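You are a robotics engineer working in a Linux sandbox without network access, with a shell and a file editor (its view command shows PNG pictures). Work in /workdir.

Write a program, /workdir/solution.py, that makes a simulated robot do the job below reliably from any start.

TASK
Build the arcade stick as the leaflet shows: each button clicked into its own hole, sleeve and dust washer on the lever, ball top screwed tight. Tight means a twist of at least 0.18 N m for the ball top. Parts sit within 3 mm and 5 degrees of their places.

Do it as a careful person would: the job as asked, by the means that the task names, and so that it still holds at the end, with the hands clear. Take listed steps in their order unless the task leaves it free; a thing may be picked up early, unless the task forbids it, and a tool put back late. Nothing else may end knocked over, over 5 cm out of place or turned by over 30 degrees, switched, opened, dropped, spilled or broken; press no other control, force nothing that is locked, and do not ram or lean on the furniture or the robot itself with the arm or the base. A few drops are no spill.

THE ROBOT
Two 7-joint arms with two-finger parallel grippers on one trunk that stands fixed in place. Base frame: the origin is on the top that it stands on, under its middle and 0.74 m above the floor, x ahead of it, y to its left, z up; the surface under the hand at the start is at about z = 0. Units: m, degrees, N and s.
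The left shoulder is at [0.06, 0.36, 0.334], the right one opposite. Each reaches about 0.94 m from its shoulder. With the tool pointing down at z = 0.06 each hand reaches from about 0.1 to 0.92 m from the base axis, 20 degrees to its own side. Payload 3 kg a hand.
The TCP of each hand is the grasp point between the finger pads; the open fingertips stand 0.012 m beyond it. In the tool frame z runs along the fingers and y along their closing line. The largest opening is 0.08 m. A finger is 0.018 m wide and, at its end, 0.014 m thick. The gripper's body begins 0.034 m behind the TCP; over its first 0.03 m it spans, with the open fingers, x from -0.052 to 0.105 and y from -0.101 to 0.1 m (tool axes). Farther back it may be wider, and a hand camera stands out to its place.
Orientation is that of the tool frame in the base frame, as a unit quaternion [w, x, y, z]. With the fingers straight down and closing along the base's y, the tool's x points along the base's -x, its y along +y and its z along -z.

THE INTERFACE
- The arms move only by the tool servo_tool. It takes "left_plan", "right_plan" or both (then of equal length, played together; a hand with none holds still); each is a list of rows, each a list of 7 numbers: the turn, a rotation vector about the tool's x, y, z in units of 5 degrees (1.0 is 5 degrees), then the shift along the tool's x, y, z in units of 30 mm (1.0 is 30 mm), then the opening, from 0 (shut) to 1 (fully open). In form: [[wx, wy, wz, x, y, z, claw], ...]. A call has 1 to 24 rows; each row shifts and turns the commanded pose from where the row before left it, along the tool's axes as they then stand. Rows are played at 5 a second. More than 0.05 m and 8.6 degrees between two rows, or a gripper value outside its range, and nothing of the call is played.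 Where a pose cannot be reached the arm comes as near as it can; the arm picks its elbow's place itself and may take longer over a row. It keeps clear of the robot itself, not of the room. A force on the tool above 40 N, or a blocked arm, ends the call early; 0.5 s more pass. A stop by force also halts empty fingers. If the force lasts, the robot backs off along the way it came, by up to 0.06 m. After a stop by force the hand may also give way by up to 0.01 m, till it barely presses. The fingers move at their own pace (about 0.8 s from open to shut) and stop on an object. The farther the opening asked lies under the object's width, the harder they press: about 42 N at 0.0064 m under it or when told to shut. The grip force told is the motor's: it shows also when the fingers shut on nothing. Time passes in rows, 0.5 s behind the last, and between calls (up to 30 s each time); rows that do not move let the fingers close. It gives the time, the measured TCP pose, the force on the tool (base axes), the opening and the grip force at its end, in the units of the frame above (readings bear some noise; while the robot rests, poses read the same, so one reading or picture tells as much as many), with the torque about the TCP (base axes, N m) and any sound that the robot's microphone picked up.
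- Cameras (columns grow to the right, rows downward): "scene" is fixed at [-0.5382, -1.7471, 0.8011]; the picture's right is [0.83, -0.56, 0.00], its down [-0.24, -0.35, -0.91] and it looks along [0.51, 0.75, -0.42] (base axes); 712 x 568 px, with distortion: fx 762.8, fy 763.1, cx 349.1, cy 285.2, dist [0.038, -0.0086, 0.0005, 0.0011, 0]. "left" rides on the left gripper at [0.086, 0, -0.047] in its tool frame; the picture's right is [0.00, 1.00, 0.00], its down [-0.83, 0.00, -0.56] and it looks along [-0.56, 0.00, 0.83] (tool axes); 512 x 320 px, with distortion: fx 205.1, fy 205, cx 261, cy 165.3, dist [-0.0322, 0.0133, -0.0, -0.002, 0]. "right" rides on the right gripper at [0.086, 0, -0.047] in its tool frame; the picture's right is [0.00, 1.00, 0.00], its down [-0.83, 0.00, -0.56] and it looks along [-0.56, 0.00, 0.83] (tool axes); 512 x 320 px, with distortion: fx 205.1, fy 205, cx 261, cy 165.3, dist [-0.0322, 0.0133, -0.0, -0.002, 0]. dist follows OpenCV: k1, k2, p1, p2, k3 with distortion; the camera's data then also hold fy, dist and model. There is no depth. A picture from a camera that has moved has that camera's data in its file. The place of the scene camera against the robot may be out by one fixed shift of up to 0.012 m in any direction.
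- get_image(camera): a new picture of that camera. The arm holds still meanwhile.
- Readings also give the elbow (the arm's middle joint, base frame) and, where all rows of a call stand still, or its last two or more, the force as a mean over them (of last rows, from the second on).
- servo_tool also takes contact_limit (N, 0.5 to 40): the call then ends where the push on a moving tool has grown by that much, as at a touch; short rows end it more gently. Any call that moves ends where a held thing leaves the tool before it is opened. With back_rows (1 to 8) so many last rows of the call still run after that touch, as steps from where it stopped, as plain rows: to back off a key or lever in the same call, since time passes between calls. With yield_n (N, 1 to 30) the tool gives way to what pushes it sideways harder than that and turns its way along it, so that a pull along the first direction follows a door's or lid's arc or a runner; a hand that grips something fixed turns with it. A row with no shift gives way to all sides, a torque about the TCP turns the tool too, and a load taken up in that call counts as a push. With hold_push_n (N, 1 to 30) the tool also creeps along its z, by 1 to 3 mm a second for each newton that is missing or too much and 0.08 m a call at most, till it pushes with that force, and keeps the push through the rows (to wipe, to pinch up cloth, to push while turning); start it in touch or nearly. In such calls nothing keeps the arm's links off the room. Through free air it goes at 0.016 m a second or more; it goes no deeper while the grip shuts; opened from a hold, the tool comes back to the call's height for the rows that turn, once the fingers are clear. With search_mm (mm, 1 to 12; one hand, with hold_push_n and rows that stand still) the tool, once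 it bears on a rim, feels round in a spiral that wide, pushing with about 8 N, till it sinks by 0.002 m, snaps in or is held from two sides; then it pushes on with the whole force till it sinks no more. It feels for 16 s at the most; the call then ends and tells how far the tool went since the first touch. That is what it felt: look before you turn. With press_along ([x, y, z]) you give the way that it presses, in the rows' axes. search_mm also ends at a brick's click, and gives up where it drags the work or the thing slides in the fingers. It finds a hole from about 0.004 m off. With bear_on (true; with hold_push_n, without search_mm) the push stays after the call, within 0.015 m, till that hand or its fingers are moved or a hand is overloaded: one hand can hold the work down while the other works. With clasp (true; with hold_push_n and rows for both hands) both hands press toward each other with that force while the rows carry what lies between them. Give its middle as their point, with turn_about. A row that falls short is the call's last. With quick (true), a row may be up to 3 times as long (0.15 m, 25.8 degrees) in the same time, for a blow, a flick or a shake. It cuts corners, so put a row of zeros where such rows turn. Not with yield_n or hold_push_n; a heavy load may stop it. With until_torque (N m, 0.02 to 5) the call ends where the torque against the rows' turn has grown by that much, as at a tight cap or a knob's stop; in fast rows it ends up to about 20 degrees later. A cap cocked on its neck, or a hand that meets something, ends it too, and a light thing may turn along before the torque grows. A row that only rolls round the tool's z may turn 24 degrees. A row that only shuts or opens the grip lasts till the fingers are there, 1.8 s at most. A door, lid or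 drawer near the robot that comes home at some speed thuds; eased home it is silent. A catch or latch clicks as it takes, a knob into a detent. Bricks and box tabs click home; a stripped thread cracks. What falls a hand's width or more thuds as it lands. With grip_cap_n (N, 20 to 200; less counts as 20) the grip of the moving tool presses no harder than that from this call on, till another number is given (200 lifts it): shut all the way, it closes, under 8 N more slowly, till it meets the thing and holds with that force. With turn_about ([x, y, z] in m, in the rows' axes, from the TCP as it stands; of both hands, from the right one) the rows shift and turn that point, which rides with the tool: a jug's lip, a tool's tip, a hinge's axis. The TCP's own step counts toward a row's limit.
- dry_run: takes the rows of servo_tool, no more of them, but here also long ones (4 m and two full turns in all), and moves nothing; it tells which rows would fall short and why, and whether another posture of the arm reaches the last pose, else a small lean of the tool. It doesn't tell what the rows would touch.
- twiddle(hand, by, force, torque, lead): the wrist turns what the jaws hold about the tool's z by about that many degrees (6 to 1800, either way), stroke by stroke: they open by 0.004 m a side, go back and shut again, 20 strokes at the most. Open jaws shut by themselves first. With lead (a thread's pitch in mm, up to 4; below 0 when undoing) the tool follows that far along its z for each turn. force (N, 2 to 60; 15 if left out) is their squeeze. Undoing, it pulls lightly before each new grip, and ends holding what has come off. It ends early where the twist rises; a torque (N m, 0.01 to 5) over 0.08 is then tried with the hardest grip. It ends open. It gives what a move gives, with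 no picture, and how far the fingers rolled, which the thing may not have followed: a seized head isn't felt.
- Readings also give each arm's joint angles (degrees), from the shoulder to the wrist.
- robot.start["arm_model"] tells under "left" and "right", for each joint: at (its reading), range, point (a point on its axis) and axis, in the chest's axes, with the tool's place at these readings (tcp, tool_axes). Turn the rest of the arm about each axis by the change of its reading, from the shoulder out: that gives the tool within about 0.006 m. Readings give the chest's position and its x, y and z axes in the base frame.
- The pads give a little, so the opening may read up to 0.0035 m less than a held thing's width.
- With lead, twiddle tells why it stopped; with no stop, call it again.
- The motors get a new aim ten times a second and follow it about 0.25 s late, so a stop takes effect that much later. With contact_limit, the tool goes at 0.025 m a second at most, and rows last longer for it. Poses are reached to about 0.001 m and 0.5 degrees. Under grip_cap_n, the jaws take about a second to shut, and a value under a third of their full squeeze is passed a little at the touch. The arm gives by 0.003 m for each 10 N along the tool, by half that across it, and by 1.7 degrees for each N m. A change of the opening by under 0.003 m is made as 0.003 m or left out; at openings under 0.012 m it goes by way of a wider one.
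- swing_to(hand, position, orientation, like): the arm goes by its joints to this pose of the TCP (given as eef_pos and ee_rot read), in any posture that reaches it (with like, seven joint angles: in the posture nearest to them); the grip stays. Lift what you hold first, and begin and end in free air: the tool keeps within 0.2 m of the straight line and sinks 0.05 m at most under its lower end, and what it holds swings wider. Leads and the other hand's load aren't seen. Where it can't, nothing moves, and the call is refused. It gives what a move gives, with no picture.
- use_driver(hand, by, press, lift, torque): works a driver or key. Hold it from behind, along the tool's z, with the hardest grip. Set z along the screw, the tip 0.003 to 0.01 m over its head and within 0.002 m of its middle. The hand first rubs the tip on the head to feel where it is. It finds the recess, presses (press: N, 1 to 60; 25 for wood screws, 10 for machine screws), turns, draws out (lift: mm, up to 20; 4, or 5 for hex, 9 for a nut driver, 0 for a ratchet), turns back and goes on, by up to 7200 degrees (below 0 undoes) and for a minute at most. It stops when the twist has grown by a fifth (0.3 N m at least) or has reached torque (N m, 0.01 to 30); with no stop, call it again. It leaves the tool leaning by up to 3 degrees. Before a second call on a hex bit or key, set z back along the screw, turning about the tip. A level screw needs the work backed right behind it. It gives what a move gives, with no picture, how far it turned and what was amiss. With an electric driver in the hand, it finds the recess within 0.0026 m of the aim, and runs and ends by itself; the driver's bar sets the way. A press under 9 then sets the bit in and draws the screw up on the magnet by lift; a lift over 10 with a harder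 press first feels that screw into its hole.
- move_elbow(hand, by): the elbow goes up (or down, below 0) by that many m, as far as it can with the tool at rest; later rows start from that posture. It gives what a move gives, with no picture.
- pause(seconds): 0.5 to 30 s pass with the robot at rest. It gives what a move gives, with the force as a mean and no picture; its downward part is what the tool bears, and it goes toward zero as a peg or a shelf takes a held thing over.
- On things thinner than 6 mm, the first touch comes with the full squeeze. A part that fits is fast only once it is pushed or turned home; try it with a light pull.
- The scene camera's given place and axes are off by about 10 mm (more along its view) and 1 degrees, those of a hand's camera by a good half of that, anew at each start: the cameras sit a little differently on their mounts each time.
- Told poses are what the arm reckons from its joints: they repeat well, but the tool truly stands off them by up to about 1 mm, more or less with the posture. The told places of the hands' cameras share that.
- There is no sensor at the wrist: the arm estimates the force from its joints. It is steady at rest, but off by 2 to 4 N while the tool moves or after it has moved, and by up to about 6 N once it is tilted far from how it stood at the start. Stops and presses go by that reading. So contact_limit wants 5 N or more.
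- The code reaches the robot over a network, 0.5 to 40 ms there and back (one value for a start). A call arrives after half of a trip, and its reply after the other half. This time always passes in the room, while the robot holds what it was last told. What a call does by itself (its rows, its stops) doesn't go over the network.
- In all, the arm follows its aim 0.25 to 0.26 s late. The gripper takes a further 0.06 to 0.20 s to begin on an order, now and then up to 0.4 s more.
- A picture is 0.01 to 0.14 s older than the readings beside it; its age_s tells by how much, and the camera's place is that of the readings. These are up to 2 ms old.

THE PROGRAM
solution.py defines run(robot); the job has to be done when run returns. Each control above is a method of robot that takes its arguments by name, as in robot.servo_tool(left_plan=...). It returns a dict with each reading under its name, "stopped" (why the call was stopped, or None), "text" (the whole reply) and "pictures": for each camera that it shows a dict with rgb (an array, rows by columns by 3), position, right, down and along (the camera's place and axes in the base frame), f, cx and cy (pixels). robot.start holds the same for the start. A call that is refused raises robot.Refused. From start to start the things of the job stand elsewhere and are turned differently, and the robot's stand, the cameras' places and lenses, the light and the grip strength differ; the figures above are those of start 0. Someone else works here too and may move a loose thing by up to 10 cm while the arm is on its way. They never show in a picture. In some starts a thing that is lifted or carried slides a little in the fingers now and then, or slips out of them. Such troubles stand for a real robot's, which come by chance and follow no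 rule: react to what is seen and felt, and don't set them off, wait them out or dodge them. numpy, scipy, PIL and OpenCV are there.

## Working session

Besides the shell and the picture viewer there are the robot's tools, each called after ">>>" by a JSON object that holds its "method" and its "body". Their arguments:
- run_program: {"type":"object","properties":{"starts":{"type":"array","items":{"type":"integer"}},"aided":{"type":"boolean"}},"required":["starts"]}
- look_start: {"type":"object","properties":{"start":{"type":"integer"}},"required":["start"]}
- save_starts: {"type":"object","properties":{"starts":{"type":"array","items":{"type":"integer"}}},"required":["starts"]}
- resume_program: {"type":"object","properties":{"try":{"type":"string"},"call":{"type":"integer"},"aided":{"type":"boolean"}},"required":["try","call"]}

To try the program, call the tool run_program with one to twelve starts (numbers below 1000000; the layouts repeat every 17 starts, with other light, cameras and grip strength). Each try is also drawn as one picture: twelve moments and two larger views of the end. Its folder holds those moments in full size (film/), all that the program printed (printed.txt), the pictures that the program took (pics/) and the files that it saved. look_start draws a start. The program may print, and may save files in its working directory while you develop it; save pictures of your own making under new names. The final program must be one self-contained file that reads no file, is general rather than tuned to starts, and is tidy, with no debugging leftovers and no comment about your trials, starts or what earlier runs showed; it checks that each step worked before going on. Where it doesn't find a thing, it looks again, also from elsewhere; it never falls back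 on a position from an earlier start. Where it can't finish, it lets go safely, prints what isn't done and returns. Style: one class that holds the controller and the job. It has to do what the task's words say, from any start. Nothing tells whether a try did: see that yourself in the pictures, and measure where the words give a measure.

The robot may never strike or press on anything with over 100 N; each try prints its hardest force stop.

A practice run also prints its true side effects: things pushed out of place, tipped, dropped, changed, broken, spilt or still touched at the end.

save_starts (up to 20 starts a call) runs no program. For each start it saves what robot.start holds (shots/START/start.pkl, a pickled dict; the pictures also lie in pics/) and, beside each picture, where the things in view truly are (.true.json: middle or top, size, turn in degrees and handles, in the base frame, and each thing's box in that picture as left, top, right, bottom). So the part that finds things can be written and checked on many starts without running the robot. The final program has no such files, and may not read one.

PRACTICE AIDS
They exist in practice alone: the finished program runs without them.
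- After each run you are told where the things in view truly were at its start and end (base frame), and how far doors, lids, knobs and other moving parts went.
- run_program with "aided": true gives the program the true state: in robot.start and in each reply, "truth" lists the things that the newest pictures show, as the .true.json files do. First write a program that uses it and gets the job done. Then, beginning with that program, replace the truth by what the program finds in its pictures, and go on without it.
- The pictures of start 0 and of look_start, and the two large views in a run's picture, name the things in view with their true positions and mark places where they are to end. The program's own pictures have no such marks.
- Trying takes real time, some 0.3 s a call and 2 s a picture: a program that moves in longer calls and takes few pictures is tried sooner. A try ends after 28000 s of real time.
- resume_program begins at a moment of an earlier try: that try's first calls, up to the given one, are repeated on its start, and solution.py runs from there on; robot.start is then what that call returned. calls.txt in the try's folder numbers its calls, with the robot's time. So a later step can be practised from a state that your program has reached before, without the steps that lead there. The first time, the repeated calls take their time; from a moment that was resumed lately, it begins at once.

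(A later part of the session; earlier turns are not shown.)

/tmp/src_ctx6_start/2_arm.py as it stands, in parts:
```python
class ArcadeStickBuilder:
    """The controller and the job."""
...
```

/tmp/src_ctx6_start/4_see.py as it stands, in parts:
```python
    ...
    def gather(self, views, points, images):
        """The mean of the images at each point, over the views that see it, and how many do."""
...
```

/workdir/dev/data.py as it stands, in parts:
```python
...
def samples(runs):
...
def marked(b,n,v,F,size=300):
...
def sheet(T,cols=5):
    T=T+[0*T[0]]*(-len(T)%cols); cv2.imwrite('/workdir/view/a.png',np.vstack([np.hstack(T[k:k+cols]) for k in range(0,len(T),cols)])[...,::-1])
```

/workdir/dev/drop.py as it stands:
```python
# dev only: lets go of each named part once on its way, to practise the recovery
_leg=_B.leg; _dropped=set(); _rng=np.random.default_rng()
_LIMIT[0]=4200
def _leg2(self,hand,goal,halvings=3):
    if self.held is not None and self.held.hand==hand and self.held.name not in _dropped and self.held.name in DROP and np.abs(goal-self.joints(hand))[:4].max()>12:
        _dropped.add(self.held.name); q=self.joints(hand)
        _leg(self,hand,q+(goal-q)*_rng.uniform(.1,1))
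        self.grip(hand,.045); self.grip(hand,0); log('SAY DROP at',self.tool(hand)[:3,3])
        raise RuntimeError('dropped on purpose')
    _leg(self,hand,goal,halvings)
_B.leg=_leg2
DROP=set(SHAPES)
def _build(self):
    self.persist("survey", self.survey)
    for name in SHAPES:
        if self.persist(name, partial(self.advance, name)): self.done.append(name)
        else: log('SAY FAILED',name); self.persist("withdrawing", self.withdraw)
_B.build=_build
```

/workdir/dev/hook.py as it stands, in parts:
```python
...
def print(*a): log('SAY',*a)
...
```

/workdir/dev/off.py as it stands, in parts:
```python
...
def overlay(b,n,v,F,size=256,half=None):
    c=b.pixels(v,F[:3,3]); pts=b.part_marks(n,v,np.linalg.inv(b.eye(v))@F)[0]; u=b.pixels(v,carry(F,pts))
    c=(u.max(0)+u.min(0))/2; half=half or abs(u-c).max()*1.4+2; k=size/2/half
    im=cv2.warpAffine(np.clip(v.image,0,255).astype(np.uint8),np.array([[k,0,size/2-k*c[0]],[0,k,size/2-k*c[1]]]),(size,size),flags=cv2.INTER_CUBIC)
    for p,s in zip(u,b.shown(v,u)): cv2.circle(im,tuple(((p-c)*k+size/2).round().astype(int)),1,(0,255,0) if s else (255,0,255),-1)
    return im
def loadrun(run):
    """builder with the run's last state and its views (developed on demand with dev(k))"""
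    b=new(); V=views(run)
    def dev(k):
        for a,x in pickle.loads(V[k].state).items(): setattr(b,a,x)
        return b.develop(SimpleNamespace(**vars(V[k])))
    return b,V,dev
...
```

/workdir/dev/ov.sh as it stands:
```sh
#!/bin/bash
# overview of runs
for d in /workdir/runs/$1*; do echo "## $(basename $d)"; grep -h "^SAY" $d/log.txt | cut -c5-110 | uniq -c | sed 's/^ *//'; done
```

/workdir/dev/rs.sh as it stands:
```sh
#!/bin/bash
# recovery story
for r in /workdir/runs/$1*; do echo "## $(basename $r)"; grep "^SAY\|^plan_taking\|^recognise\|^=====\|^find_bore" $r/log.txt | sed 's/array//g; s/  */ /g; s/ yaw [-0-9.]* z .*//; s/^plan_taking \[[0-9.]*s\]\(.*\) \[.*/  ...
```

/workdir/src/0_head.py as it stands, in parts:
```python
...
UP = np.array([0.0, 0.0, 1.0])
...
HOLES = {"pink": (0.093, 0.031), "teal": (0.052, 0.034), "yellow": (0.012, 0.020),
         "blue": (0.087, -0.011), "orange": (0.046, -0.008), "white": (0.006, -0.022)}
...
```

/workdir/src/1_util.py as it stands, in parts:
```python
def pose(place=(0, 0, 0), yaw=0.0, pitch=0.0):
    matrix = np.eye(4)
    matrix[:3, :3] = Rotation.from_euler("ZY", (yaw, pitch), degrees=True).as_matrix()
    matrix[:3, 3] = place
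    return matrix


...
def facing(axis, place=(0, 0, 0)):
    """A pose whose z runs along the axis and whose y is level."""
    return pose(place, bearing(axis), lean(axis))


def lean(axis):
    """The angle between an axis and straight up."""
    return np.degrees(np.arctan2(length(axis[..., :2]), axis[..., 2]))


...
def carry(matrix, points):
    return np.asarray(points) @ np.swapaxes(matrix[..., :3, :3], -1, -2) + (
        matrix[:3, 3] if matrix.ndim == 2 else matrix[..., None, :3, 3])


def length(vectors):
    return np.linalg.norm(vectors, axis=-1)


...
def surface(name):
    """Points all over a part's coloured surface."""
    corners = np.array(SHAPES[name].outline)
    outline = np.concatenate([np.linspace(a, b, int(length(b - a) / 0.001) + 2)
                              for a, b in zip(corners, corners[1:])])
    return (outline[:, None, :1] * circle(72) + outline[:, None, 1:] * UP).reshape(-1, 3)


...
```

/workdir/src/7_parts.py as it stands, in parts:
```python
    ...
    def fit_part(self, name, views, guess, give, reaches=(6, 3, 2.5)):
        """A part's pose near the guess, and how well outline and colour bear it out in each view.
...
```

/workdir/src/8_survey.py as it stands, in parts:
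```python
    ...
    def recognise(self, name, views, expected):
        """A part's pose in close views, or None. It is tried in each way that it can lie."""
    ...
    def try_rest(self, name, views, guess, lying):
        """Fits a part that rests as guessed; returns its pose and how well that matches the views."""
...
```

>>> {"method": "run_program", "body": {"starts": [220,221,230], "aided": true}}

```text
start 220: the program ran to its end; ended at 1248 s after 836 calls; force stops 58, the hardest at 57 N; side effects: none; picture: runs/031_start220/film.png
truly, at the start (base frame, m): arcade stick case middle [0.34, -0.33, 0.044], turned -90.0 degrees; shaft sleeve middle [0.136, -0.145, 0.015], turned -57.0 degrees; dust washer middle [0.33, -0.115, 0.023], turned 90.0 degrees; orange arcade button middle [0.193, -0.361, 0.017], turned 45.0 degrees; pink arcade button middle [0.176, -0.258, 0.017], turned -142.0 degrees; white arcade button middle [0.246, -0.591, 0.017], turned -72.0 degrees; teal arcade button middle [0.134, -0.628, 0.017], turned -49.0 degrees; blue arcade button middle [0.388, -0.6, 0.017], turned 4.0 degrees; yellow arcade button middle [0.354, -0.514, 0.017], turned -67.0 degrees; ball top middle [0.451, -0.154, 0.017], turned 91.0 degrees; arcade stick leaflet middle [0.605, -0.282, 0.133], turned -95.0 degrees; blue plug middle [0.414, 0.009, 0.006], turned 90.0 degrees; blue plug middle [0.414, 0.064, 0.006], turned 90.0 degrees; peg block middle [0.33, -0.115, 0.014], turned -90.0 degrees; green plug middle [0.414, 0.121, 0.006], turned 90.0 degrees; wiring chart middle [0.639, 0.26, 0.14], turned -90.0 degrees
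truly, at the end (base frame, m): arcade stick case middle [0.34, -0.33, 0.044], turned -90.0 degrees; shaft sleeve middle [0.495, 0.16, 0.067], turned -1.0 degrees; orange arcade button middle [0.332, -0.376, 0.045], turned -161.0 degrees; pink arcade button middle [0.371, -0.423, 0.045], turned 127.0 degrees; white arcade button middle [0.318, -0.336, 0.045], turned -1.0 degrees; teal arcade button middle [0.374, -0.382, 0.045], turned -157.0 degrees; blue arcade button middle [0.329, -0.417, 0.045], turned -65.0 degrees; yellow arcade button middle [0.36, -0.342, 0.045], turned -84.0 degrees; ball top middle [0.451, -0.154, 0.017], turned 91.0 degrees; orange plug middle [0.414, 0.233, 0.006], turned 90.0 degrees; switch board middle [0.51, 0.26, 0.031], turned -90.0 degrees; green plug middle [0.414, 0.176, 0.006], turned 90.0 degrees; green lead middle [0.294, 0.148, 0.003]; wiring chart middle [0.639, 0.26, 0.14], turned -90.0 degrees; blue lead middle [0.294, 0.036, 0.003]; blue plug middle [0.414, 0.009, 0.006], turned 90.0 degrees
real 1263 done 6

start 221: the program ran to its end; ended at 2301 s after 1445 calls; force stops 3, the hardest at 40 N; side effects: none; picture: runs/031_start221/film.png
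truly, at the start (base frame, m): arcade stick case middle [0.361, -0.445, 0.044], turned -88.0 degrees; shaft sleeve middle [0.184, -0.227, 0.015], turned 22.0 degrees; dust washer middle [0.33, -0.227, 0.023], turned 91.0 degrees; orange arcade button middle [0.187, -0.538, 0.017], turned 84.0 degrees; pink arcade button middle [0.199, -0.727, 0.017], turned -146.0 degrees; white arcade button middle [0.105, -0.563, 0.017], turned -47.0 degrees; teal arcade button middle [0.288, -0.709, 0.017], turned 31.0 degrees; blue arcade button middle [0.17, -0.431, 0.017], turned 142.0 degrees; yellow arcade button middle [0.205, -0.624, 0.017], turned -78.0 degrees; ball top middle [0.422, -0.226, 0.027], turned 162.0 degrees; wiring chart middle [0.639, 0.16, 0.14], turned -90.0 degrees; blue plug middle [0.414, -0.091, 0.006], turned 90.0 degrees; blue plug middle [0.414, -0.036, 0.006], turned 90.0 degrees; switch board middle [0.51, 0.16, 0.031], turned -90.0 degrees; blue lead middle [0.294, -0.064, 0.003]; peg block middle [0.33, -0.227, 0.014], turned -89.0 degrees
truly, at the end (base frame, m): arcade stick case middle [0.361, -0.445, 0.044], turned -88.0 degrees; shaft sleeve middle [0.367, -0.367, 0.063], turned 62.0 degrees; dust washer middle [0.367, -0.368, 0.053], turned -176.0 degrees; orange arcade button middle [0.355, -0.491, 0.045], turned 157.0 degrees; pink arcade button middle [0.395, -0.537, 0.045], turned -125.0 degrees; white arcade button middle [0.34, -0.452, 0.045], turned 44.0 degrees; teal arcade button middle [0.397, -0.496, 0.045], turned -111.0 degrees; blue arcade button middle [0.353, -0.532, 0.045], turned 115.0 degrees; yellow arcade button middle [0.382, -0.456, 0.045], turned -10.0 degrees; ball top middle [0.367, -0.367, 0.095], turned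 146.0 degrees; peg block middle [0.329, -0.227, 0.014], turned -89.0 degrees; arcade stick leaflet middle [0.556, -0.484, 0.133], turned -86.0 degrees; blue plug middle [0.416, -0.092, 0.006], turned 90.0 degrees; blue lead middle [0.294, -0.065, 0.003]; blue plug middle [0.413, -0.037, 0.006], turned 96.0 degrees; green plug middle [0.414, 0.021, 0.006], turned 90.0 degrees
real 2575 done 9

start 230: the program ran to its end; ended at 1706 s after 1082 calls; force stops 0; side effects: none; picture: runs/031_start230/film.png
truly, at the start (base frame, m): arcade stick case middle [0.236, -0.125, 0.044], turned -130.0 degrees; shaft sleeve middle [0.288, 0.077, 0.025], turned -94.0 degrees; dust washer middle [0.33, 0.085, 0.023], turned 90.0 degrees; orange arcade button middle [0.197, -0.354, 0.017], turned 150.0 degrees; pink arcade button middle [0.29, -0.389, 0.017], turned 100.0 degrees; white arcade button middle [0.371, -0.338, 0.017], turned 98.0 degrees; teal arcade button middle [0.275, -0.322, 0.017], turned -174.0 degrees; blue arcade button middle [0.463, -0.254, 0.017], turned 79.0 degrees; yellow arcade button middle [0.517, -0.337, 0.017], turned -149.0 degrees; ball top middle [0.333, 0.163, 0.017], turned -34.0 degrees; arcade stick leaflet middle [0.613, -0.075, 0.133], turned -91.0 degrees; gamepad leaflet middle [0.469, -0.66, 0.133], turned -90.0 degrees; peg block middle [0.33, 0.085, 0.014], turned -90.0 degrees
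truly, at the end (base frame, m): arcade stick case middle [0.235, -0.124, 0.044], turned -130.0 degrees; shaft sleeve middle [0.291, -0.069, 0.063], turned -136.0 degrees; dust washer middle [0.291, -0.069, 0.053], turned -57.0 degrees; orange arcade button middle [0.2, -0.155, 0.045], turned 119.0 degrees; pink arcade button middle [0.461, -0.104, 0.016], turned -134.0 degrees; white arcade button middle [0.215, -0.115, 0.045], turned -10.0 degrees; teal arcade button middle [0.228, -0.186, 0.045], turned 44.0 degrees; blue arcade button middle [0.171, -0.184, 0.045], turned -70.0 degrees; yellow arcade button middle [0.243, -0.146, 0.045], turned -125.0 degrees; ball top middle [0.291, -0.069, 0.095], turned 57.0 degrees; peg block middle [0.329, 0.084, 0.014], turned -90.0 degrees; arcade stick leaflet middle [0.613, -0.075, 0.133], turned -91.0 degrees; blue lead middle [0.3, 0.239, 0.003]; blue plug middle [0.425, 0.222, 0.006], turned 95.0 degrees; blue plug middle [0.413, 0.266, 0.006], turned 82.0 degrees; green plug middle [0.414, 0.32, 0.006], turned 90.0 degrees
real 1835 done 8
```

```bash
cd /workdir; dev/ov.sh 031 | grep -v "on purpose" | cut -c1-100
```

```text
## 031_start220
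1 DROP at [ 0.3114 -0.2724  0.1382]
1 DROP at [ 0.3662 -0.4236  0.1388]
1 teal: it isn't where it was
1 DROP at [ 0.3677 -0.4608  0.1324]
2 yellow: it sits askew and doesn't go down
1 DROP at [ 0.419  -0.5089  0.1363]
1 DROP at [ 0.2634 -0.3789  0.131 ]
1 DROP at [ 0.2973 -0.552   0.1121]
1 DROP at [0.4941 0.1384 0.256 ]
2 sleeve: it can't be found
1 sleeve: the right arm was held up: stopped in row 4 (right hand): the force on the tool passed its
1 sleeve: the right arm was held up: stopped (right hand): the force on the tool passed its limit at
1 sleeve: the right arm was held up: stopped (right hand): the force on the tool passed its limit at
1 sleeve: the right arm was held up: stopped (right hand): the force on the tool passed its limit at
1 sleeve: the right arm was held up: stopped (right hand): the force on the tool passed its limit at
1 sleeve: the right arm was held up: stopped (right hand): the force on the tool passed its limit at
1 sleeve: the right arm was held up: stopped (right hand): the force on the tool passed its limit at
1 FAILED sleeve
1 withdrawing: the right arm was held up: stopped (right hand): the force on the tool passed its lim
1 withdrawing: the right arm was held up: stopped (right hand): the force on the tool passed its lim
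1 withdrawing: the right arm was held up: stopped (right hand): the force on the tool passed its lim
1 withdrawing: the right arm was held up: stopped (right hand): the force on the tool passed its lim
1 withdrawing: the right arm was held up: stopped (right hand): the force on the tool passed its lim
1 withdrawing: the right arm was held up: stopped (right hand): the force on the tool passed its lim
1 withdrawing: the right arm was held up: stopped (right hand): the force on the tool passed its lim
1 withdrawing: the right arm was held up: stopped (right hand): the force on the tool passed its lim
2 withdrawing: the right arm was held up: stopped (right hand): the force on the tool passed its lim
2 washer: the right arm was held up: stopped (right hand): the force on the tool passed its limit at
1 washer: the right arm was held up: stopped (right hand): the force on the tool passed its limit at
1 washer: the right arm was held up: stopped (right hand): the force on the tool passed its limit at
2 washer: the right arm was held up: stopped (right hand): the force on the tool passed its limit at
1 washer: the right arm was held up: stopped (right hand): the force on the tool passed its limit at
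1 washer: the right arm was held up: stopped (right hand): the force on the tool passed its limit at
1 washer: the right arm was held up: stopped (right hand): the force on the tool passed its limit at
1 washer: the right arm was held up: stopped (right hand): the force on the tool passed its limit at
1 FAILED washer
1 withdrawing: the right arm was held up: stopped (right hand): the force on the tool passed its lim
1 withdrawing: the right arm was held up: stopped (right hand): the force on the tool passed its lim
1 withdrawing: the right arm was held up: stopped (right hand): the force on the tool passed its lim
2 withdrawing: the right arm was held up: stopped (right hand): the force on the tool passed its lim
2 withdrawing: the right arm was held up: stopped (right hand): the force on the tool passed its lim
1 withdrawing: the right arm was held up: stopped (right hand): the force on the tool passed its lim
1 withdrawing: the right arm was held up: stopped (right hand): the force on the tool passed its lim
1 withdrawing: the right arm was held up: stopped (right hand): the force on the tool passed its lim
1 ball: the right arm was held up: stopped (right hand): the force on the tool passed its limit at 4
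1 ball: the right arm was held up: stopped (right hand): the force on the tool passed its limit at 5
1 ball: the right arm was held up: stopped (right hand): the force on the tool passed its limit at 4
1 ball: the right arm was held up: stopped (right hand): the force on the tool passed its limit at 4
1 ball: the right arm was held up: stopped (right hand): the force on the tool passed its limit at 5
3 ball: the right arm was held up: stopped (right hand): the force on the tool passed its limit at 4
1 ball: the right arm was held up: stopped (right hand): the force on the tool passed its limit at 5
1 ball: the right arm was held up: stopped (right hand): the force on the tool passed its limit at 4
1 FAILED ball
1 withdrawing: the right arm was held up: stopped (right hand): the force on the tool passed its lim
1 withdrawing: the right arm was held up: stopped (right hand): the force on the tool passed its lim
1 withdrawing: the right arm was held up: stopped (right hand): the force on the tool passed its lim
1 withdrawing: the right arm was held up: stopped (right hand): the force on the tool passed its lim
1 withdrawing: the right arm was held up: stopped (right hand): the force on the tool passed its lim
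1 withdrawing: the right arm was held up: stopped (right hand): the force on the tool passed its lim
1 withdrawing: the right arm was held up: stopped (right hand): the force on the tool passed its lim
1 withdrawing: the right arm was held up: stopped (right hand): the force on the tool passed its lim
2 withdrawing: the right arm was held up: stopped (right hand): the force on the tool passed its lim
## 031_start221
1 DROP at [ 0.2866 -0.6754  0.1157]
1 DROP at [ 0.3358 -0.6608  0.1005]
1 DROP at [ 0.3472 -0.5171  0.1412]
1 DROP at [ 0.2336 -0.4012  0.1209]
1 DROP at [ 0.2273 -0.6154  0.1132]
1 orange: the right arm was held up: out of reach
1 DROP at [ 0.256  -0.6234  0.1002]
4 white: it can't be found
1 white: the left arm was held up: out of reach
2 white: it isn't where it was
1 white: it can't be found
1 DROP at [ 0.3477 -0.3581  0.1686]
1 DROP at [ 0.2772 -0.2335  0.1173]
1 washer: the fingers didn't close on it
1 DROP at [ 0.3802 -0.3533  0.1354]
1 ball: the right arm finds no way
1 The ball top is tightened with about 0.26 N m.
## 031_start230
1 DROP at [ 0.326  -0.3234  0.1633]
1 FAILED pink
1 DROP at [ 0.3497 -0.2137  0.1338]
1 DROP at [ 0.3007 -0.1109  0.1448]
1 DROP at [ 0.4646 -0.1841  0.0993]
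1 DROP at [ 0.3388 -0.2561  0.0702]
1 DROP at [ 0.4005 -0.2714  0.3207]
1 DROP at [ 0.2939 -0.0344  0.1388]
1 DROP at [ 0.3055 -0.0411  0.1063]
1 DROP at [0.3405 0.1011 0.0916]
1 The ball top is tightened with about 0.26 N m.
```

```bash
cd /workdir && awk '/===== sleeve/{f=1} f' runs/031_start220/log.txt | grep -v "^fit_part\|PIC\|^route" | sed 's/  */ /g; s/ T \[[^]]*\]//; s/array//g; s/ w [0-9.]*//; s/\.0,/,/g' | cut -c1-190 > /tmp/a; head -14 /tmp/a; echo ...; grep -n -m1 "passed its\|force on the" /tmp/a | cut -c1-20; awk '/SAY sleeve: the right arm was held/{print NR; exit}' /tmp/a
```

```text
===== sleeve call 522 pic 90 t 812.9
 #523 t=814.1 swing l n0 [ 0.3727 -0.2814 0.1916] F [ 2. -3.6 -1.3] ('dq 2', [60, 41, 6, 78, -3, 67, 9.0]) 
 #524 t=815.8 swing l n0 [ 0.3137 -0.1598 0.3582] F [ 1.2 -1.2 0.1] ('dq 3', [61, 6, 3, 107, -1, 70, -32.0]) 
 #525 t=817.3 swing l n0 [ 0.1829 -0.0632 0.3861] F [ 2.6 -2.4 -2.1] ('dq 0', [66, -22, 7, 133, 4, 67, -64.0]) 
 #526 t=818.9 swing l n0 [ 0.1492 -0.1325 0.1424] F [ 1.3 -1.3 -0.9] ('dq 1', [72, 10, 7, 138, 1, 31, -58.0]) 
 #528 t=820.2 swing l n0 [ 0.1386 -0.0995 0.2508] F [-0.1 -1.2 -2.9] ('dq 1', [71, -8, 9, 141, 3, 47, -52.0]) 
 #529 t=822.5 swing l n0 [ 0.1304 -0.1276 0.1419] F [ 0. -1.7 1. ] ('dq 4', [71, 9, 10, 140, -4, 29, 12.0]) 
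recognise [0.3s] sleeve (([ 0.1355, -0.1443, 0.015 ]), ([ 0., -0., 1.])) TRUE [0.136, -0.145, 0.015] tilt 0 yaw -57.0 z [0, 0.03]
plan_taking [0.4s] left roll 0 0.9 yaw -72 tilt -6 [ 80. 20. 1. 139. -5. 15. 14.]
 #531 t=824.3 servo l n2 [ 0.1305 -0.1275 0.142 ] F [ 0. -1.8 0.9] 
 #532 t=825.2 swing l n0 [ 0.1283 -0.1148 0.1837] F [ 1. -1.2 -0.1] ('dq 1', [70, 1, 11, 142, -1, 34, 10.0]) 
 #533 t=826.5 swing l n0 [ 0.1351 -0.1421 0.0785] F [ 0.3 -1. -0.2] ('dq 2', [78, 20, 2, 139, -6, 16, 14.0]) 
 #536 t=829.9 servo l n14 [ 0.1357 -0.1446 0.0271] F [-0.1 -2.2 -0.8] {'contact_limit': 9} 
 #537 t=830.6 servo l n1 [ 0.1359 -0.1445 0.0279] F [ 0.1 -2.3 -1.6] 
...
112: #667 t=1039.8 s
113
```

```bash
cd /workdir && dev/rs.sh 031_start230 | head -30
```

```text
## 031_start230
= survey c0 p0
= pink c39 p15
R  0.2895, -0.3881, 0.0258 az 1. TRUE [0.29, -0.389, 0.017] tilt 0
 P left -3.2 yaw -103 tilt -12
SAY DROP at [ 0.326 -0.3234 0.1633]
SAY pink: dropped on purpose
R  0.3561, -0.4929, 0.0156 az 0.125  TRUE [0.348, -0.497, 0.016] tilt 81
 P right rough 49.1 yaw -173 tilt 34
R  0.3806, -0.2176, 0.0176 az 0.167  TRUE [0.387, -0.225, 0.016] tilt 81
 P left rough 28.2 yaw -54 tilt -0
R  0.4324, -0.1244, 0.0167 az 0.1362 TRUE [0.441, -0.129, 0.016] tilt 81
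 P left rough 29.0 yaw -31 tilt -0
R  0.4324, -0.1265, 0.0172 az 0.1407 TRUE [0.441, -0.131, 0.016] tilt 81
 P left rough 28.8 yaw -30 tilt -0
R  0.4341, -0.1266, 0.0177 az 0.1347 TRUE [0.443, -0.131, 0.016] tilt 81
 P left rough 28.6 yaw -29 tilt -0
R  0.4415, -0.1142, 0.017  az 0.1373 TRUE [0.45, -0.12, 0.016] tilt 81
 P left rough 28.9 yaw -38 tilt -0
R  0.4335, -0.1233, 0.0169 az 0.1362 TRUE [0.442, -0.128, 0.015] tilt 82
 P left rough 29.0 yaw -31 tilt -0
R  0.4325, -0.1269, 0.0168 az 0.1473 TRUE [0.441, -0.131, 0.016] tilt 81
 P left rough 28.8 yaw -30 tilt -0
R  0.4329, -0.126 , 0.017  az 0.1478 TRUE [0.442, -0.131, 0.016] tilt 81
 P left rough 28.7 yaw -31 tilt -0
R  0.4325, -0.1259, 0.0166 az 0.1269 TRUE [0.441, -0.131, 0.016] tilt 81
 P left rough 29.2 yaw -31 tilt -0
R  0.4329, -0.1269, 0.0169 az 0.1434 TRUE [0.442, -0.131, 0.016] tilt 81
 P left rough 28.8 yaw -29 tilt -0
R  0.4324, -0.126 , 0.0176 az 0.1602 TRUE [0.442, -0.13, 0.016] tilt 81
```

```bash
cd /workdir && sed -n '15,22p;104,120p' /tmp/a | cut -c1-170; grep -m2 -A0 "held up" runs/031_start220/log.txt | cut -c1-500;  grep -m3 "passed its limit" <(awk '/===== sleeve/{f=1} f' runs/031_start220/log.txt) | tail -1 | cut -c150-900
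```

```text
 #538 t=831.9 servo l n2 [ 0.1357 -0.1445 0.0278] F [ 0.1 -2.2 -1.4] 
 #539 t=834.0 servo l n8 [ 0.1351 -0.1423 0.0771] F [ 0.5 -1. -2. ] 
 #540 t=836.5 swing l n0 [0.4945 0.1389 0.2567] F [ 0.2 -1.9 -0.9] ('dq 1', [52, 6, -14, 124, -34, 74, 43.0]) 
 #541 t=837.8 servo l n2 [0.4941 0.1384 0.256 ] F [ 0.7 -1.7 -1.3] {'heard': 'thud'}
 #542 t=839.3 servo l n2 [0.4941 0.1384 0.256 ] F [ 0.8 -1.7 -1.3] 
SAY DROP at [0.4941 0.1384 0.256 ]
SAY sleeve: dropped on purpose
 #543 t=840.9 pause r n0 [ 0.3628 -0.5349 0.5489] F [ 0.6 0.9 -0.9] {'seconds': 1} 
 #657 t=1024.4 swing l n0 [0.4908 0.1837 0.2122] F [ 0.7 -1. -1.3] ('dq 1', [33, -6, -9, 148, -29, 30, 77.0]) 
 #658 t=1026.9 swing l n0 [0.4099 0.3595 0.5493] F [ 0.5 -3.1 -1.4] ('dq 0', [0, -35, 0, 120, -0, 95, 0.0]) 
 #659 t=1029.0 swing r n0 [ 0.5111 -0.3444 0.7798] F [-1.3 -1.1 -1.5] ('dq 0', [5, -27, -1, 94, -5, 73, -64.0]) 
 #660 t=1031.3 swing r n0 [0.3837 0.1473 0.2347] F [-1. -1.9 -1.2] ('dq 2', [52, 25, 6, 97, -3, 75, -69.0]) 
 #661 t=1033.1 swing r n0 [0.4104 0.3438 0.0648] F [-2.1 -0.1 -0.9] ('dq 2', [65, 62, 1, 63, -15, 51, -108.0]) 
 #664 t=1036.5 servo r n14 [0.4171 0.3457 0.016 ] F [-2.1 -0.6 -0.9] {'contact_limit': 9} 
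 #665 t=1037.2 servo r n1 [0.4163 0.3451 0.0151] F [-2.6 0.9 -0.3] 
 #666 t=1038.5 servo r n2 [0.4163 0.3451 0.0151] F [-2.3 1.7 -0.1] 
 #667 t=1039.8 servo r n8 [0.4164 0.3451 0.0151] F [-3. 0.2 0.4] {'stopped': 'stopped in row 4 (right hand): the force on the tool passed its limit at 46 N (the readings 
SAY sleeve: the right arm was held up: stopped in row 4 (right hand): the force on the tool passed its limit at 46 N (the readings are from after the stop); the commanded
 #668 t=1040.9 servo r n9 [0.4164 0.3451 0.0151] F [-2.6 1. 0.4] {'contact_limit': 12} {'stopped': "stopped in row 3 (right hand): the force on the tool changed by as muc
 #669 t=1042.5 pause r n0 [0.4164 0.3451 0.0151] F [-2.7 1.8 0.4] {'seconds': 1} 
 #670 t=1044.1 swing r n0 [0.4163 0.345 0.0151] F [-1.8 1.2 -0.4] ('dq 101', [64, 69, 1, 57, -16, 50, -106.0]) {'stopped': 'stopped (right hand): the force on the tool pa
SAY sleeve: the right arm was held up: stopped (right hand): the force on the tool passed its limit at 45 N (the readings are from after the stop); the commanded pose is 
 #671 t=1045.2 servo r n9 [0.4163 0.345 0.0151] F [-1.7 1.7 -0.6] {'contact_limit': 12} {'stopped': "stopped in row 3 (right hand): the force on the tool changed by as mu
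 #672 t=1046.7 pause r n0 [0.4163 0.345 0.0151] F [-1.6 1.5 -0.7] {'seconds': 1} 
 #673 t=1048.1 swing r n0 [0.4163 0.345 0.0151] F [-1.3 3.3 0.2] ('dq 6', [64, 69, 1, 57, -16, 50, -106.0]) {'stopped': 'stopped (right hand): the force on the tool passe
SAY sleeve: the right arm was held up: stopped in row 4 (right hand): the force on the tool passed its limit at 46 N (the readings are from after the stop); the commanded pose is now the measured one
--
SAY sleeve: the right arm was held up: stopped (right hand): the force on the tool passed its limit at 45 N (the readings are from after the stop); the commanded pose is now the measured one
-106.0]) {'stopped': 'stopped (right hand): the force on the tool passed its limit at 45 N (the readings are from after the stop); the commanded pose is now the measured one', 'stopped (right hand)': 'the force on the tool passed its limit at 45 N (the readings are from after the stop); the commanded pose is now the measured one'}
```

View /workdir/runs/031_start220/film.png

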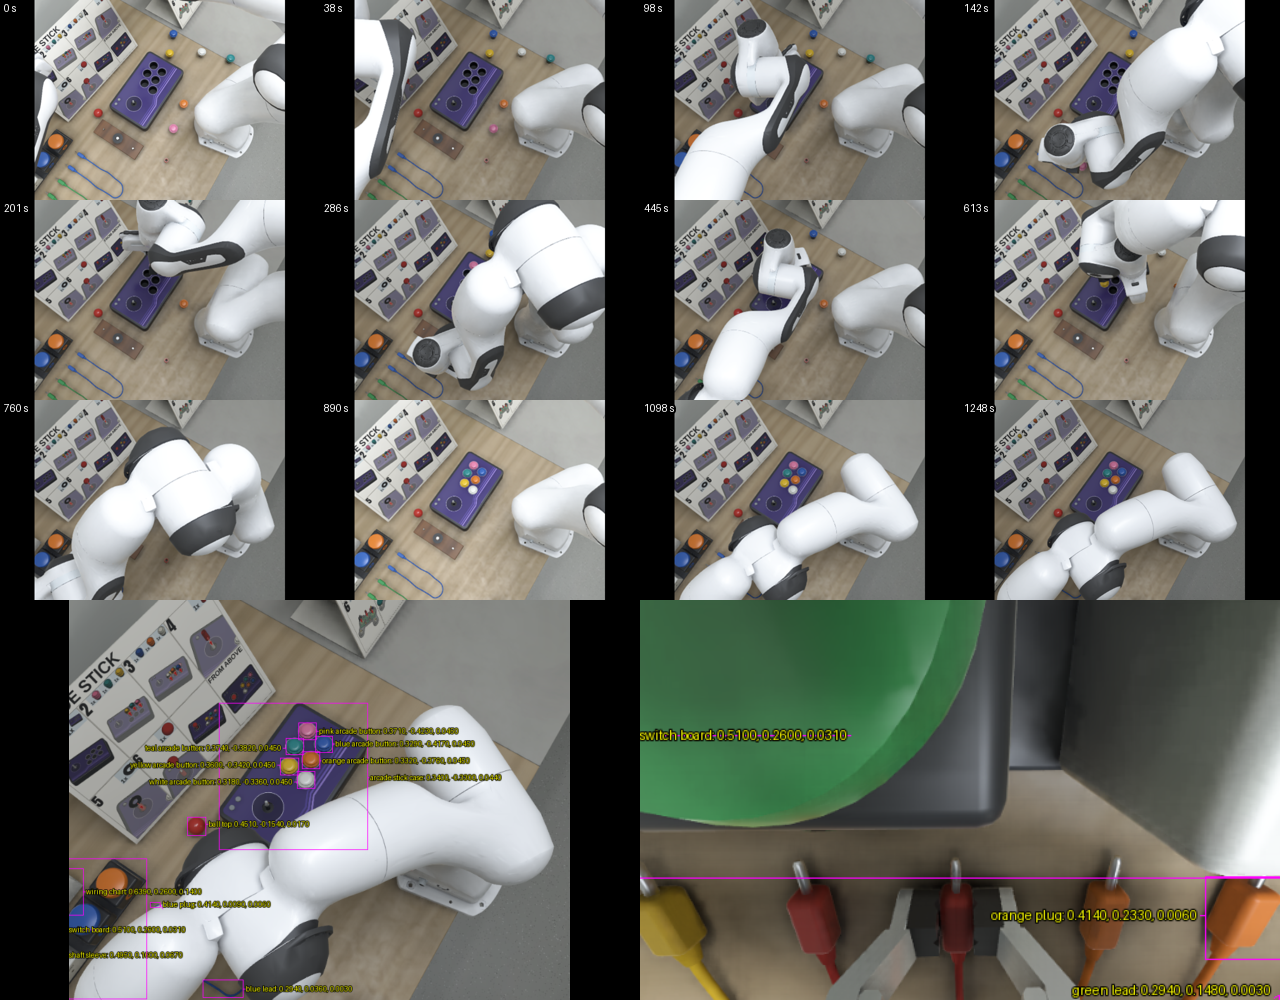

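```bash
cd /workdir && dev/rs.sh 031_start221 | awk '/= orange/{f=1} f' | cut -c1-90 | uniq -c | sed 's/^ *//'; grep -B2 "SAY.*out of reach" runs/031_start221/log.txt | sed 's/  */ /g; s/ T \[[^]]*\]//' | cut -c1-420
```

```text
1 = orange c309 p57
1 R  0.1872, -0.5382, 0.0258 az 1. TRUE [0.187, -0.538, 0.017] tilt 0
1  P right 3.5 yaw 11 tilt -0
1 SAY DROP at [ 0.2273 -0.6154 0.1132]
1 SAY orange: dropped on purpose
1 R  0.205 , -0.4647, 0.0258 az 1. TRUE [0.205, -0.465, 0.017] tilt 0
1  P right 4.2 yaw -206 tilt 6
1 SAY orange: the right arm was held up: out of reach
1 = white c369 p65
1 R  0.1029, -0.5662, 0.0258 az 1. TRUE [0.103, -0.566, 0.017] tilt 0
1  P right 0.8 yaw 57 tilt -6
1 SAY DROP at [ 0.256 -0.6234 0.1002]
1 SAY white: dropped on purpose
1 recognise [1.4s] white None TRUE [0.271, -0.605, 0.017] tilt 180
1 recognise [1.2s] white None TRUE [0.271, -0.605, 0.017] tilt 180
1 recognise [1.3s] white None TRUE [0.271, -0.605, 0.017] tilt 180
1 recognise [1.2s] white None TRUE [0.271, -0.605, 0.017] tilt 180
1 recognise [1.2s] white None 
1 SAY white: it can't be found
4 recognise [1.2s] white None TRUE [0.271, -0.605, 0.017] tilt 180
1 SAY white: it can't be found
1 recognise [1.3s] white None TRUE [0.271, -0.605, 0.017] tilt 180
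1 recognise [1.1s] white None TRUE [0.271, -0.605, 0.017] tilt 180
1 recognise [1.3s] white None TRUE [0.271, -0.605, 0.017] tilt 180
1 recognise [1.2s] white None TRUE [0.271, -0.605, 0.017] tilt 180
1 SAY white: it can't be found
1 recognise [1.5s] white None 
1 recognise [1.4s] white None 
1 recognise [1.5s] white None 
1 recognise [1.6s] white None TRUE [0.271, -0.605, 0.017] tilt 180
1 SAY white: it can't be found
1 recognise [1.4s] white None TRUE [0.271, -0.605, 0.017] tilt 180
1 recognise [1.2s] white None TRUE [0.271, -0.605, 0.017] tilt 180
1 recognise [1.4s] white None TRUE [0.271, -0.605, 0.017] tilt 180
1 SAY white: the left arm was held up: out of reach
1 recognise [1.4s] white None TRUE [0.271, -0.605, 0.017] tilt 180
1 recognise [1.3s] white None TRUE [0.271, -0.605, 0.017] tilt 180
1 R  0.3274, -0.2262, 0.0358 az 1. TRUE [0.271, -0.605, 0.017] tilt 180
1  P right -0.7 yaw -213 tilt -6
1 SAY white: it isn't where it was
1 R  0.3275, -0.2257, 0.0358 az 1. TRUE [0.271, -0.605, 0.017] tilt 180
1  P right -0.7 yaw -220 tilt -6
1 SAY white: it isn't where it was
1 R  0.3195, -0.2301, 0.0258 az 0.1124 TRUE [0.271, -0.605, 0.017] tilt 180
1  P left rough 27.2 yaw 20 tilt -12
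1 recognise [2.0s] white None 
1 recognise [0.7s] white None TRUE [0.271, -0.605, 0.017] tilt 180
1 recognise [1.4s] white None TRUE [0.271, -0.605, 0.017] tilt 180
1 recognise [1.3s] white None TRUE [0.271, -0.605, 0.017] tilt 180
1 recognise [1.5s] white None TRUE [0.271, -0.605, 0.017] tilt 180
1 SAY white: it can't be found
1 R  0.2709, -0.6041, 0.0072 az -1. TRUE [0.271, -0.605, 0.017] tilt 180
1  P right rough 54.1 yaw -267 tilt -26
1 R 0.1713, 0.1084, 0.0173 az 0.1692 TRUE [0.18, 0.113, 0.015] tilt 82
1  P right rough 24.2 yaw 32 tilt -12
1 R 0.1784, 0.1121, 0.0258 az 1. TRUE [0.18, 0.111, 0.017] tilt 0
1  P right 0.1 yaw -185 tilt -0
1 = sleeve c763 p201
1 R  0.1847, -0.2281, 0.015  az 1. TRUE [0.184, -0.227, 0.015] tilt 0
1  P left 2.5 yaw -140 tilt -12
1 SAY DROP at [ 0.3477 -0.3581 0.1686]
1 SAY sleeve: dropped on purpose
1 R  0.3469, -0.3577, 0.0674 az 1. TRUE [0.347, -0.358, 0.067] tilt 0
1  P left 0.4 yaw -47 tilt -0
1 = washer c817 p209
1 R  0.221 , -0.1221, 0.001  az 1. TRUE [0.221, -0.122, 0.001] tilt 0
1  P left 1.6 yaw -96 tilt -6
1 SAY DROP at [ 0.2772 -0.2335 0.1173]
1 SAY washer: dropped on purpose
1 recognise [1.2s] washer None TRUE [0.28, -0.27, 0.007] tilt 161
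1 R  0.2821, -0.2707, 0.001  az 1. TRUE [0.28, -0.27, 0.007] tilt 161
1  P left rough 8.5 yaw -265 tilt 18
1 R  0.2222, -0.1284, 0.001  az 1. TRUE [0.222, -0.128, 0.001] tilt 180
1  P left 1.4 yaw -31 tilt -6
1 SAY washer: the fingers didn't close on it
1 R  0.199 , -0.1538, 0.001  az 1. TRUE [0.198, -0.153, 0.001] tilt 180
1  P left 1.5 yaw -12 tilt -6
1 = ball c937 p233
1 R  0.421 , -0.2252, 0.0265 az 1. TRUE [0.421, -0.226, 0.027] tilt 0
1 find_bore [0.1s] 0.012123489266218335 [-0. 0. 1.] 2.4085999572862862e-11 TRUE [0.421, -0.2
1  P left 1.5 yaw -151 tilt -0
1 SAY DROP at [ 0.3802 -0.3533 0.1354]
1 SAY ball: dropped on purpose
1 R  0.6025, -0.2215, 0.0165 az 1. TRUE [0.601, -0.223, 0.017] tilt 137
1 find_bore [0.1s] 0.38289149150703894 [-0.3708 -0.4466 -0.8143] 144.51490886714868 TRUE [0.
1  P right rough 59.2 yaw 80 tilt 6
1 SAY ball: the right arm finds no way
1 find_bore [0.0s] 0.20866091669001918 [-0.2795 -0.3428 0.8969] 26.251728007311097 TRUE [0.4
1 R  0.497 , -0.1847, 0.0165 az 1. TRUE [0.497, -0.186, 0.016] tilt 136
1 find_bore [0.1s] 0.43030402826277864 [-0.4376 -0.4761 -0.7628] 139.71290013541957 TRUE [0.
1  P right rough 48.8 yaw 57 tilt -6
1 find_bore [0.0s] 0.16860505361869524 [-0.2683 -0.2835 0.9207] 22.978042784452846 TRUE [0.4
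1 R  0.4992, -0.1928, 0.0165 az 1. TRUE [0.499, -0.194, 0.017] tilt 137
1 find_bore [0.1s] 0.4425205365424185 [-0.4431 -0.4796 -0.7574] 139.23588936936355 TRUE [0.4
1  P right rough 49.6 yaw 57 tilt -0
1 find_bore [0.0s] 0.1580069666756467 [-0.3024 -0.3106 0.9011] 25.690357016392085 TRUE [0.44
1 R  0.5034, -0.1977, 0.0165 az 1. TRUE [0.503, -0.198, 0.016] tilt 136
1 find_bore [0.1s] 0.4805117802350757 [-0.5722 -0.3496 -0.7419] 137.893138343019 TRUE [0.503
1  P right rough 54.0 yaw 61 tilt -0
1 find_bore [0.0s] 0.189066999233686 [-0.3175 -0.3288 0.8894] 27.197527206799695 TRUE [0.448
1 R  0.503 , -0.2015, 0.0165 az 1. TRUE [0.503, -0.202, 0.017] tilt 137
1 find_bore [0.1s] 0.4296263182803497 [-0.5931 -0.2272 -0.7724] 140.56890700078876 TRUE [0.5
1  P right rough 57.2 yaw 61 tilt 6
1 find_bore [0.0s] 0.1654026654725271 [-0.2696 -0.317 0.9093] 24.588939069670683 TRUE [0.449
1 R  0.498 , -0.1935, 0.0165 az 1. TRUE [0.498, -0.195, 0.016] tilt 136
1 find_bore [0.1s] 0.4955263209736751 [-0.4179 -0.5017 -0.7574] 139.23982444545584 TRUE [0.4
1  P right rough 49.3 yaw 60 tilt -0
1 find_bore [0.0s] 0.15430874913327886 [-0.2784 -0.27 0.9217] 22.817287800285992 TRUE [0.449
1 R  0.5015, -0.2039, 0.0165 az 1. TRUE [0.501, -0.205, 0.017] tilt 137
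1 find_bore [0.1s] 0.5004956833151885 [-0.4163 -0.5022 -0.7579] 139.28303736315266 TRUE [0.5
1  P right rough 51.2 yaw 60 tilt 6
1 find_bore [0.0s] 0.10816967152026633 [-0.5451 0.8234 -0.1576] 99.07022176220491 TRUE [0.44
1 R  0.2182, -0.1181, 0.0165 az 1. TRUE [0.218, -0.118, 0.017] tilt 91
1 find_bore [0.1s] 0.3914734918706105 [-0.945 -0.314 -0.0917] 95.26023129552411 TRUE [0.218,
1  P right rough 27.6 yaw 18 tilt -26
1 find_bore [0.0s] 0.49849864074705985 [-0.8549 -0.4866 -0.1799] 100.36255714292246 TRUE [0.
1 R  0.2207, -0.1175, 0.0165 az 1. TRUE [0.221, -0.118, 0.017] tilt 0
1 find_bore [0.1s] 0.007724996707384012 [-0. -0. 1.] 1.0559118989887574e-10 TRUE [0.221, -0.
1  P left 0.3 yaw -78 tilt -0
1 SAY The ball top is tightened with about 0.26 N m.
 #345 t=534.3 servo r n2 [ 0.2028 -0.463 0.0673] w 0.0324 F [-1.7 -0.8 0.7] {'right hand out of reach, approached as far as the arm can': "row 1 (row 1: the arm would meet the robot's body; short by 0.006 m and 0.0 degrees)"}
 #346 t=535.0 servo r n2 [ 0.2028 -0.4631 0.0673] w 0.0324 F [-1.6 -0.7 0.5] {'right hand out of reach, approached as far as the arm can': "row 1 (row 1: the arm would meet the robot's body; short by 0.006 m and 0.0 degrees)"}
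SAY orange: the right arm was held up: out of reach
--
 REFUSED 0.1s swing_to it found no way there; nothing moved [133. -2. -34. 136. -35. 21. 45.] [-0.035 -0.204 0.289]
 #564 t=874.8 servo l n6 [-0.0064 -0.154 0.3385] w 0.0799 F [ 0.3 1.3 -0.1] {'left hand out of reach, approached as far as the arm can': "row 2 (row 2: the arm would meet the robot's body; short by 0.007 m and 1.0 degrees)"}
SAY white: the left arm was held up: out of reach
```

```bash
cd /workdir && grep -B7 "SAY washer: the fingers didn" runs/031_start221/log.txt | sed 's/  */ /g; s/ T \[[^]]*\]//' | cut -c1-150; cat > dev/t_tmp.py <<'EOF'
from data import *
b,V,dev=loadrun('031_start221')
T=[]
F=pose((.271,-.605,.0072),0,180)
for k in (68,69):
    v=dev(k); T.append(marked(b,'white',v,F,250)); print(b.fit_part('white',[v],F,[.002]*3)[1])
    like, seen = b.gather([v], carry(F, 0.8 * surface('white')[None, ::7]), [v.like('white')]); print(like.sum()/seen.sum())
b,V,dev=loadrun('030_start221')
F=pose((.261,-.643,.0072),0,180)
for k in (18,19):
    v=dev(k); T.append(marked(b,'pink',v,F,250)); print(b.fit_part('pink',[v],F,[.002]*3)[1])
F=facing(np.array([-0.4814, -0.872 , 0.0889]),[ 0.1978, -0.1308, 0.0164])
for k in (21,22):
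    v=dev(k); T.append(marked(b,'pink',v,F,250)); print(b.fit_part('pink',[v],F,[.002]*3)[1])
b,V,dev=loadrun('031_start220')
ks=[k for k,v in enumerate(V) if v.tag.endswith('take')][-1]
F=pickle.loads(V[ks].state)['parts']['sleeve']; print(F)
for k in (ks-2,ks-1):
    v=dev(k); T.append(overlay(b,'sleeve',v,F,250,45))
sheet(T,4)
EOF
python3 dev/t_tmp.py
```

```text
fit_part [0.0s] washer 1 [ 0.223 -0.1285 0.001 ] d [ 0.8 -0.1 0. ] lean 0 met [0.99] TRUE [0.222, -0.128, 0.001] tilt 180 yaw 155.0 z [0.0, 0.002]
 #896 t=1406.6 servo l n14 [ 0.2222 -0.1285 0.016 ] w 0.051 F [0.3 3. 4.5] {'contact_limit': 9} 
 #897 t=1407.3 servo l n1 [ 0.2224 -0.1288 0.016 ] w 0.051 F [-2. 3.7 7.8] 
 #898 t=1408.0 servo l n1 [ 0.2223 -0.1284 0.0158] w 0.0505 F [-1.3 1.3 7.7] 
 #899 t=1409.3 servo l n12 [ 0.222 -0.129 0.0162] w 0.0505 F [-0.2 0.3 1.6] {'contact_limit': 5} {'stopped': "stopped in row 4 (left hand): the force 
 #900 t=1410.8 servo l n2 [ 0.2229 -0.1273 0.0167] w 0.0 F [1.5 2.1 3.3] 
 #901 t=1412.4 servo l n2 [ 0.2227 -0.1287 0.0165] w 0.0502 F [0.5 0.6 3.5] 
SAY washer: the fingers didn't close on it
[0.88]
0.5728634053001709
[0.94]
0.6492107753619125
[0.52]
[0.88]
[0.79]
[0.88]
[[-0.02 -0.04  1.    0.41]
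 [-0.    1.    0.04  0.34]
 [-1.    0.   -0.02  0.01]
 [ 0.    0.    0.    1.  ]]
```

View /workdir/view/a.png

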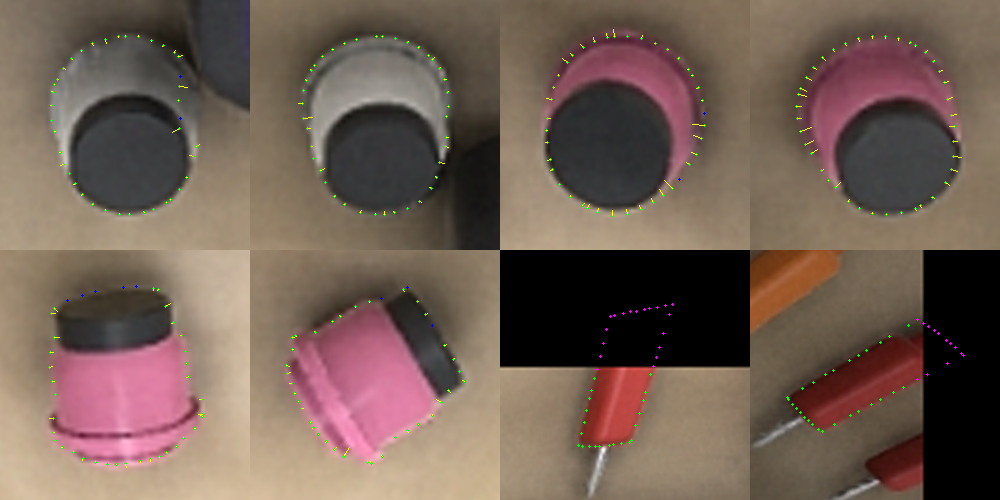

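```bash
cd /workdir && cat > dev/t_rec.py <<'EOF'
from data import *
import sys,gc,collections
R=collections.defaultdict(list); seen=collections.Counter()
for s in samples(sys.argv[1:]):
    if s.kind!='locate': continue
    e=s.raw[0].told; c=e[:3,3]+e[:3,2]*(.02-e[2,3])/e[2,2]; key=(s.run,s.name,*np.round(c[:2]*25)); seen[key]+=1
    if seen[key]>2: continue
    V=s.get(); b=s.b; calls=[]; b.mishaps=1
    tp=np.array(s.t['centre']); near=length((tp-c)[:2])<.06
    def tr(*a):
        r=ArcadeStickBuilder.try_rest(b,*a); calls.append(r); return r
    b.try_rest=tr; P=b.recognise(s.name,V,tp+[.003,-.002,0] if near else c); gc.collect()
    good=[m for p,m in calls if length(carry(p,-.009*UP*(s.name in HOLES))-tp)<.006]; bad=[(m,p) for p,m in calls if length(p[:3,3]-tp)>.03]
    if near: R[s.name,'true'].append('%.2f%s'%(max(good or [0]),'' if s.t.get('tilt',0)<10 or s.name=='ball' else '/%d'%s.t['tilt']))
    if bad and max(m for m,p in bad)>.35: m,p=max(bad,key=lambda x:x[0]); R[s.name,'false'].append('%.2f/%d@%.2f,%.2f'%(m,lean(p[:3,2]),*p[:2,3]))
for k in sorted(R): print(k,*(sorted(R[k])[:8] if k[1]=='true' else sorted(R[k])[-6:]),len(R[k]))
EOF
time python3 dev/t_rec.py 031_start220 031_start221 031_start230 030_start220 030_start226 025_start204 025_start213
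```

```text
('ball', 'true') 0.00 0.00 0.00 0.00 0.00 0.37 0.39 0.46 32
('blue', 'false') 0.40/0@0.41,0.22 0.56/82@0.58,0.12 2
('blue', 'true') 0.65 0.66 0.67 0.69 0.69 0.70 0.73 0.74/81 14
('orange', 'true') 0.67 0.74 0.83 0.86 0.88 0.90 0.93 7
('pink', 'true') 0.55 0.71 0.72 0.73/81 0.75 0.75 0.75/82 0.76/81 23
('sleeve', 'false') 0.37/89@0.41,0.35 0.45/88@0.42,0.36 0.55/91@0.41,0.55 0.58/88@0.41,0.54 0.84/91@0.41,0.34 5
('sleeve', 'true') 0.00/90 0.00/90 0.72 0.83 0.89 0.92 0.93 0.96 8
('teal', 'true') 0.47/37 0.73 0.74/81 0.75/81 0.75/82 0.76 0.78 0.79 17
('washer', 'false') 0.38/0@0.49,-0.32 0.43/0@0.48,-0.57 0.50/0@0.48,-0.10 3
('washer', 'true') 0.00 0.36/161 0.48/161 0.73 0.75 0.77 0.82 0.87 14
('white', 'false') 0.36/80@0.48,-0.69 0.37/82@0.49,-0.69 0.44/79@0.32,-0.22 0.61/0@0.33,-0.23 4
('white', 'true') 0.72/180 0.74/81 0.75 0.76 0.78/180 0.80/81 0.80/82 0.82/180 14
('yellow', 'false') 0.39/0@0.41,0.47 1
('yellow', 'true') 0.72 0.75 0.76 0.80 0.85 0.86 0.89 0.90 9
real	2m46.267s
user	2m43.121s
sys	0m2.232s
```

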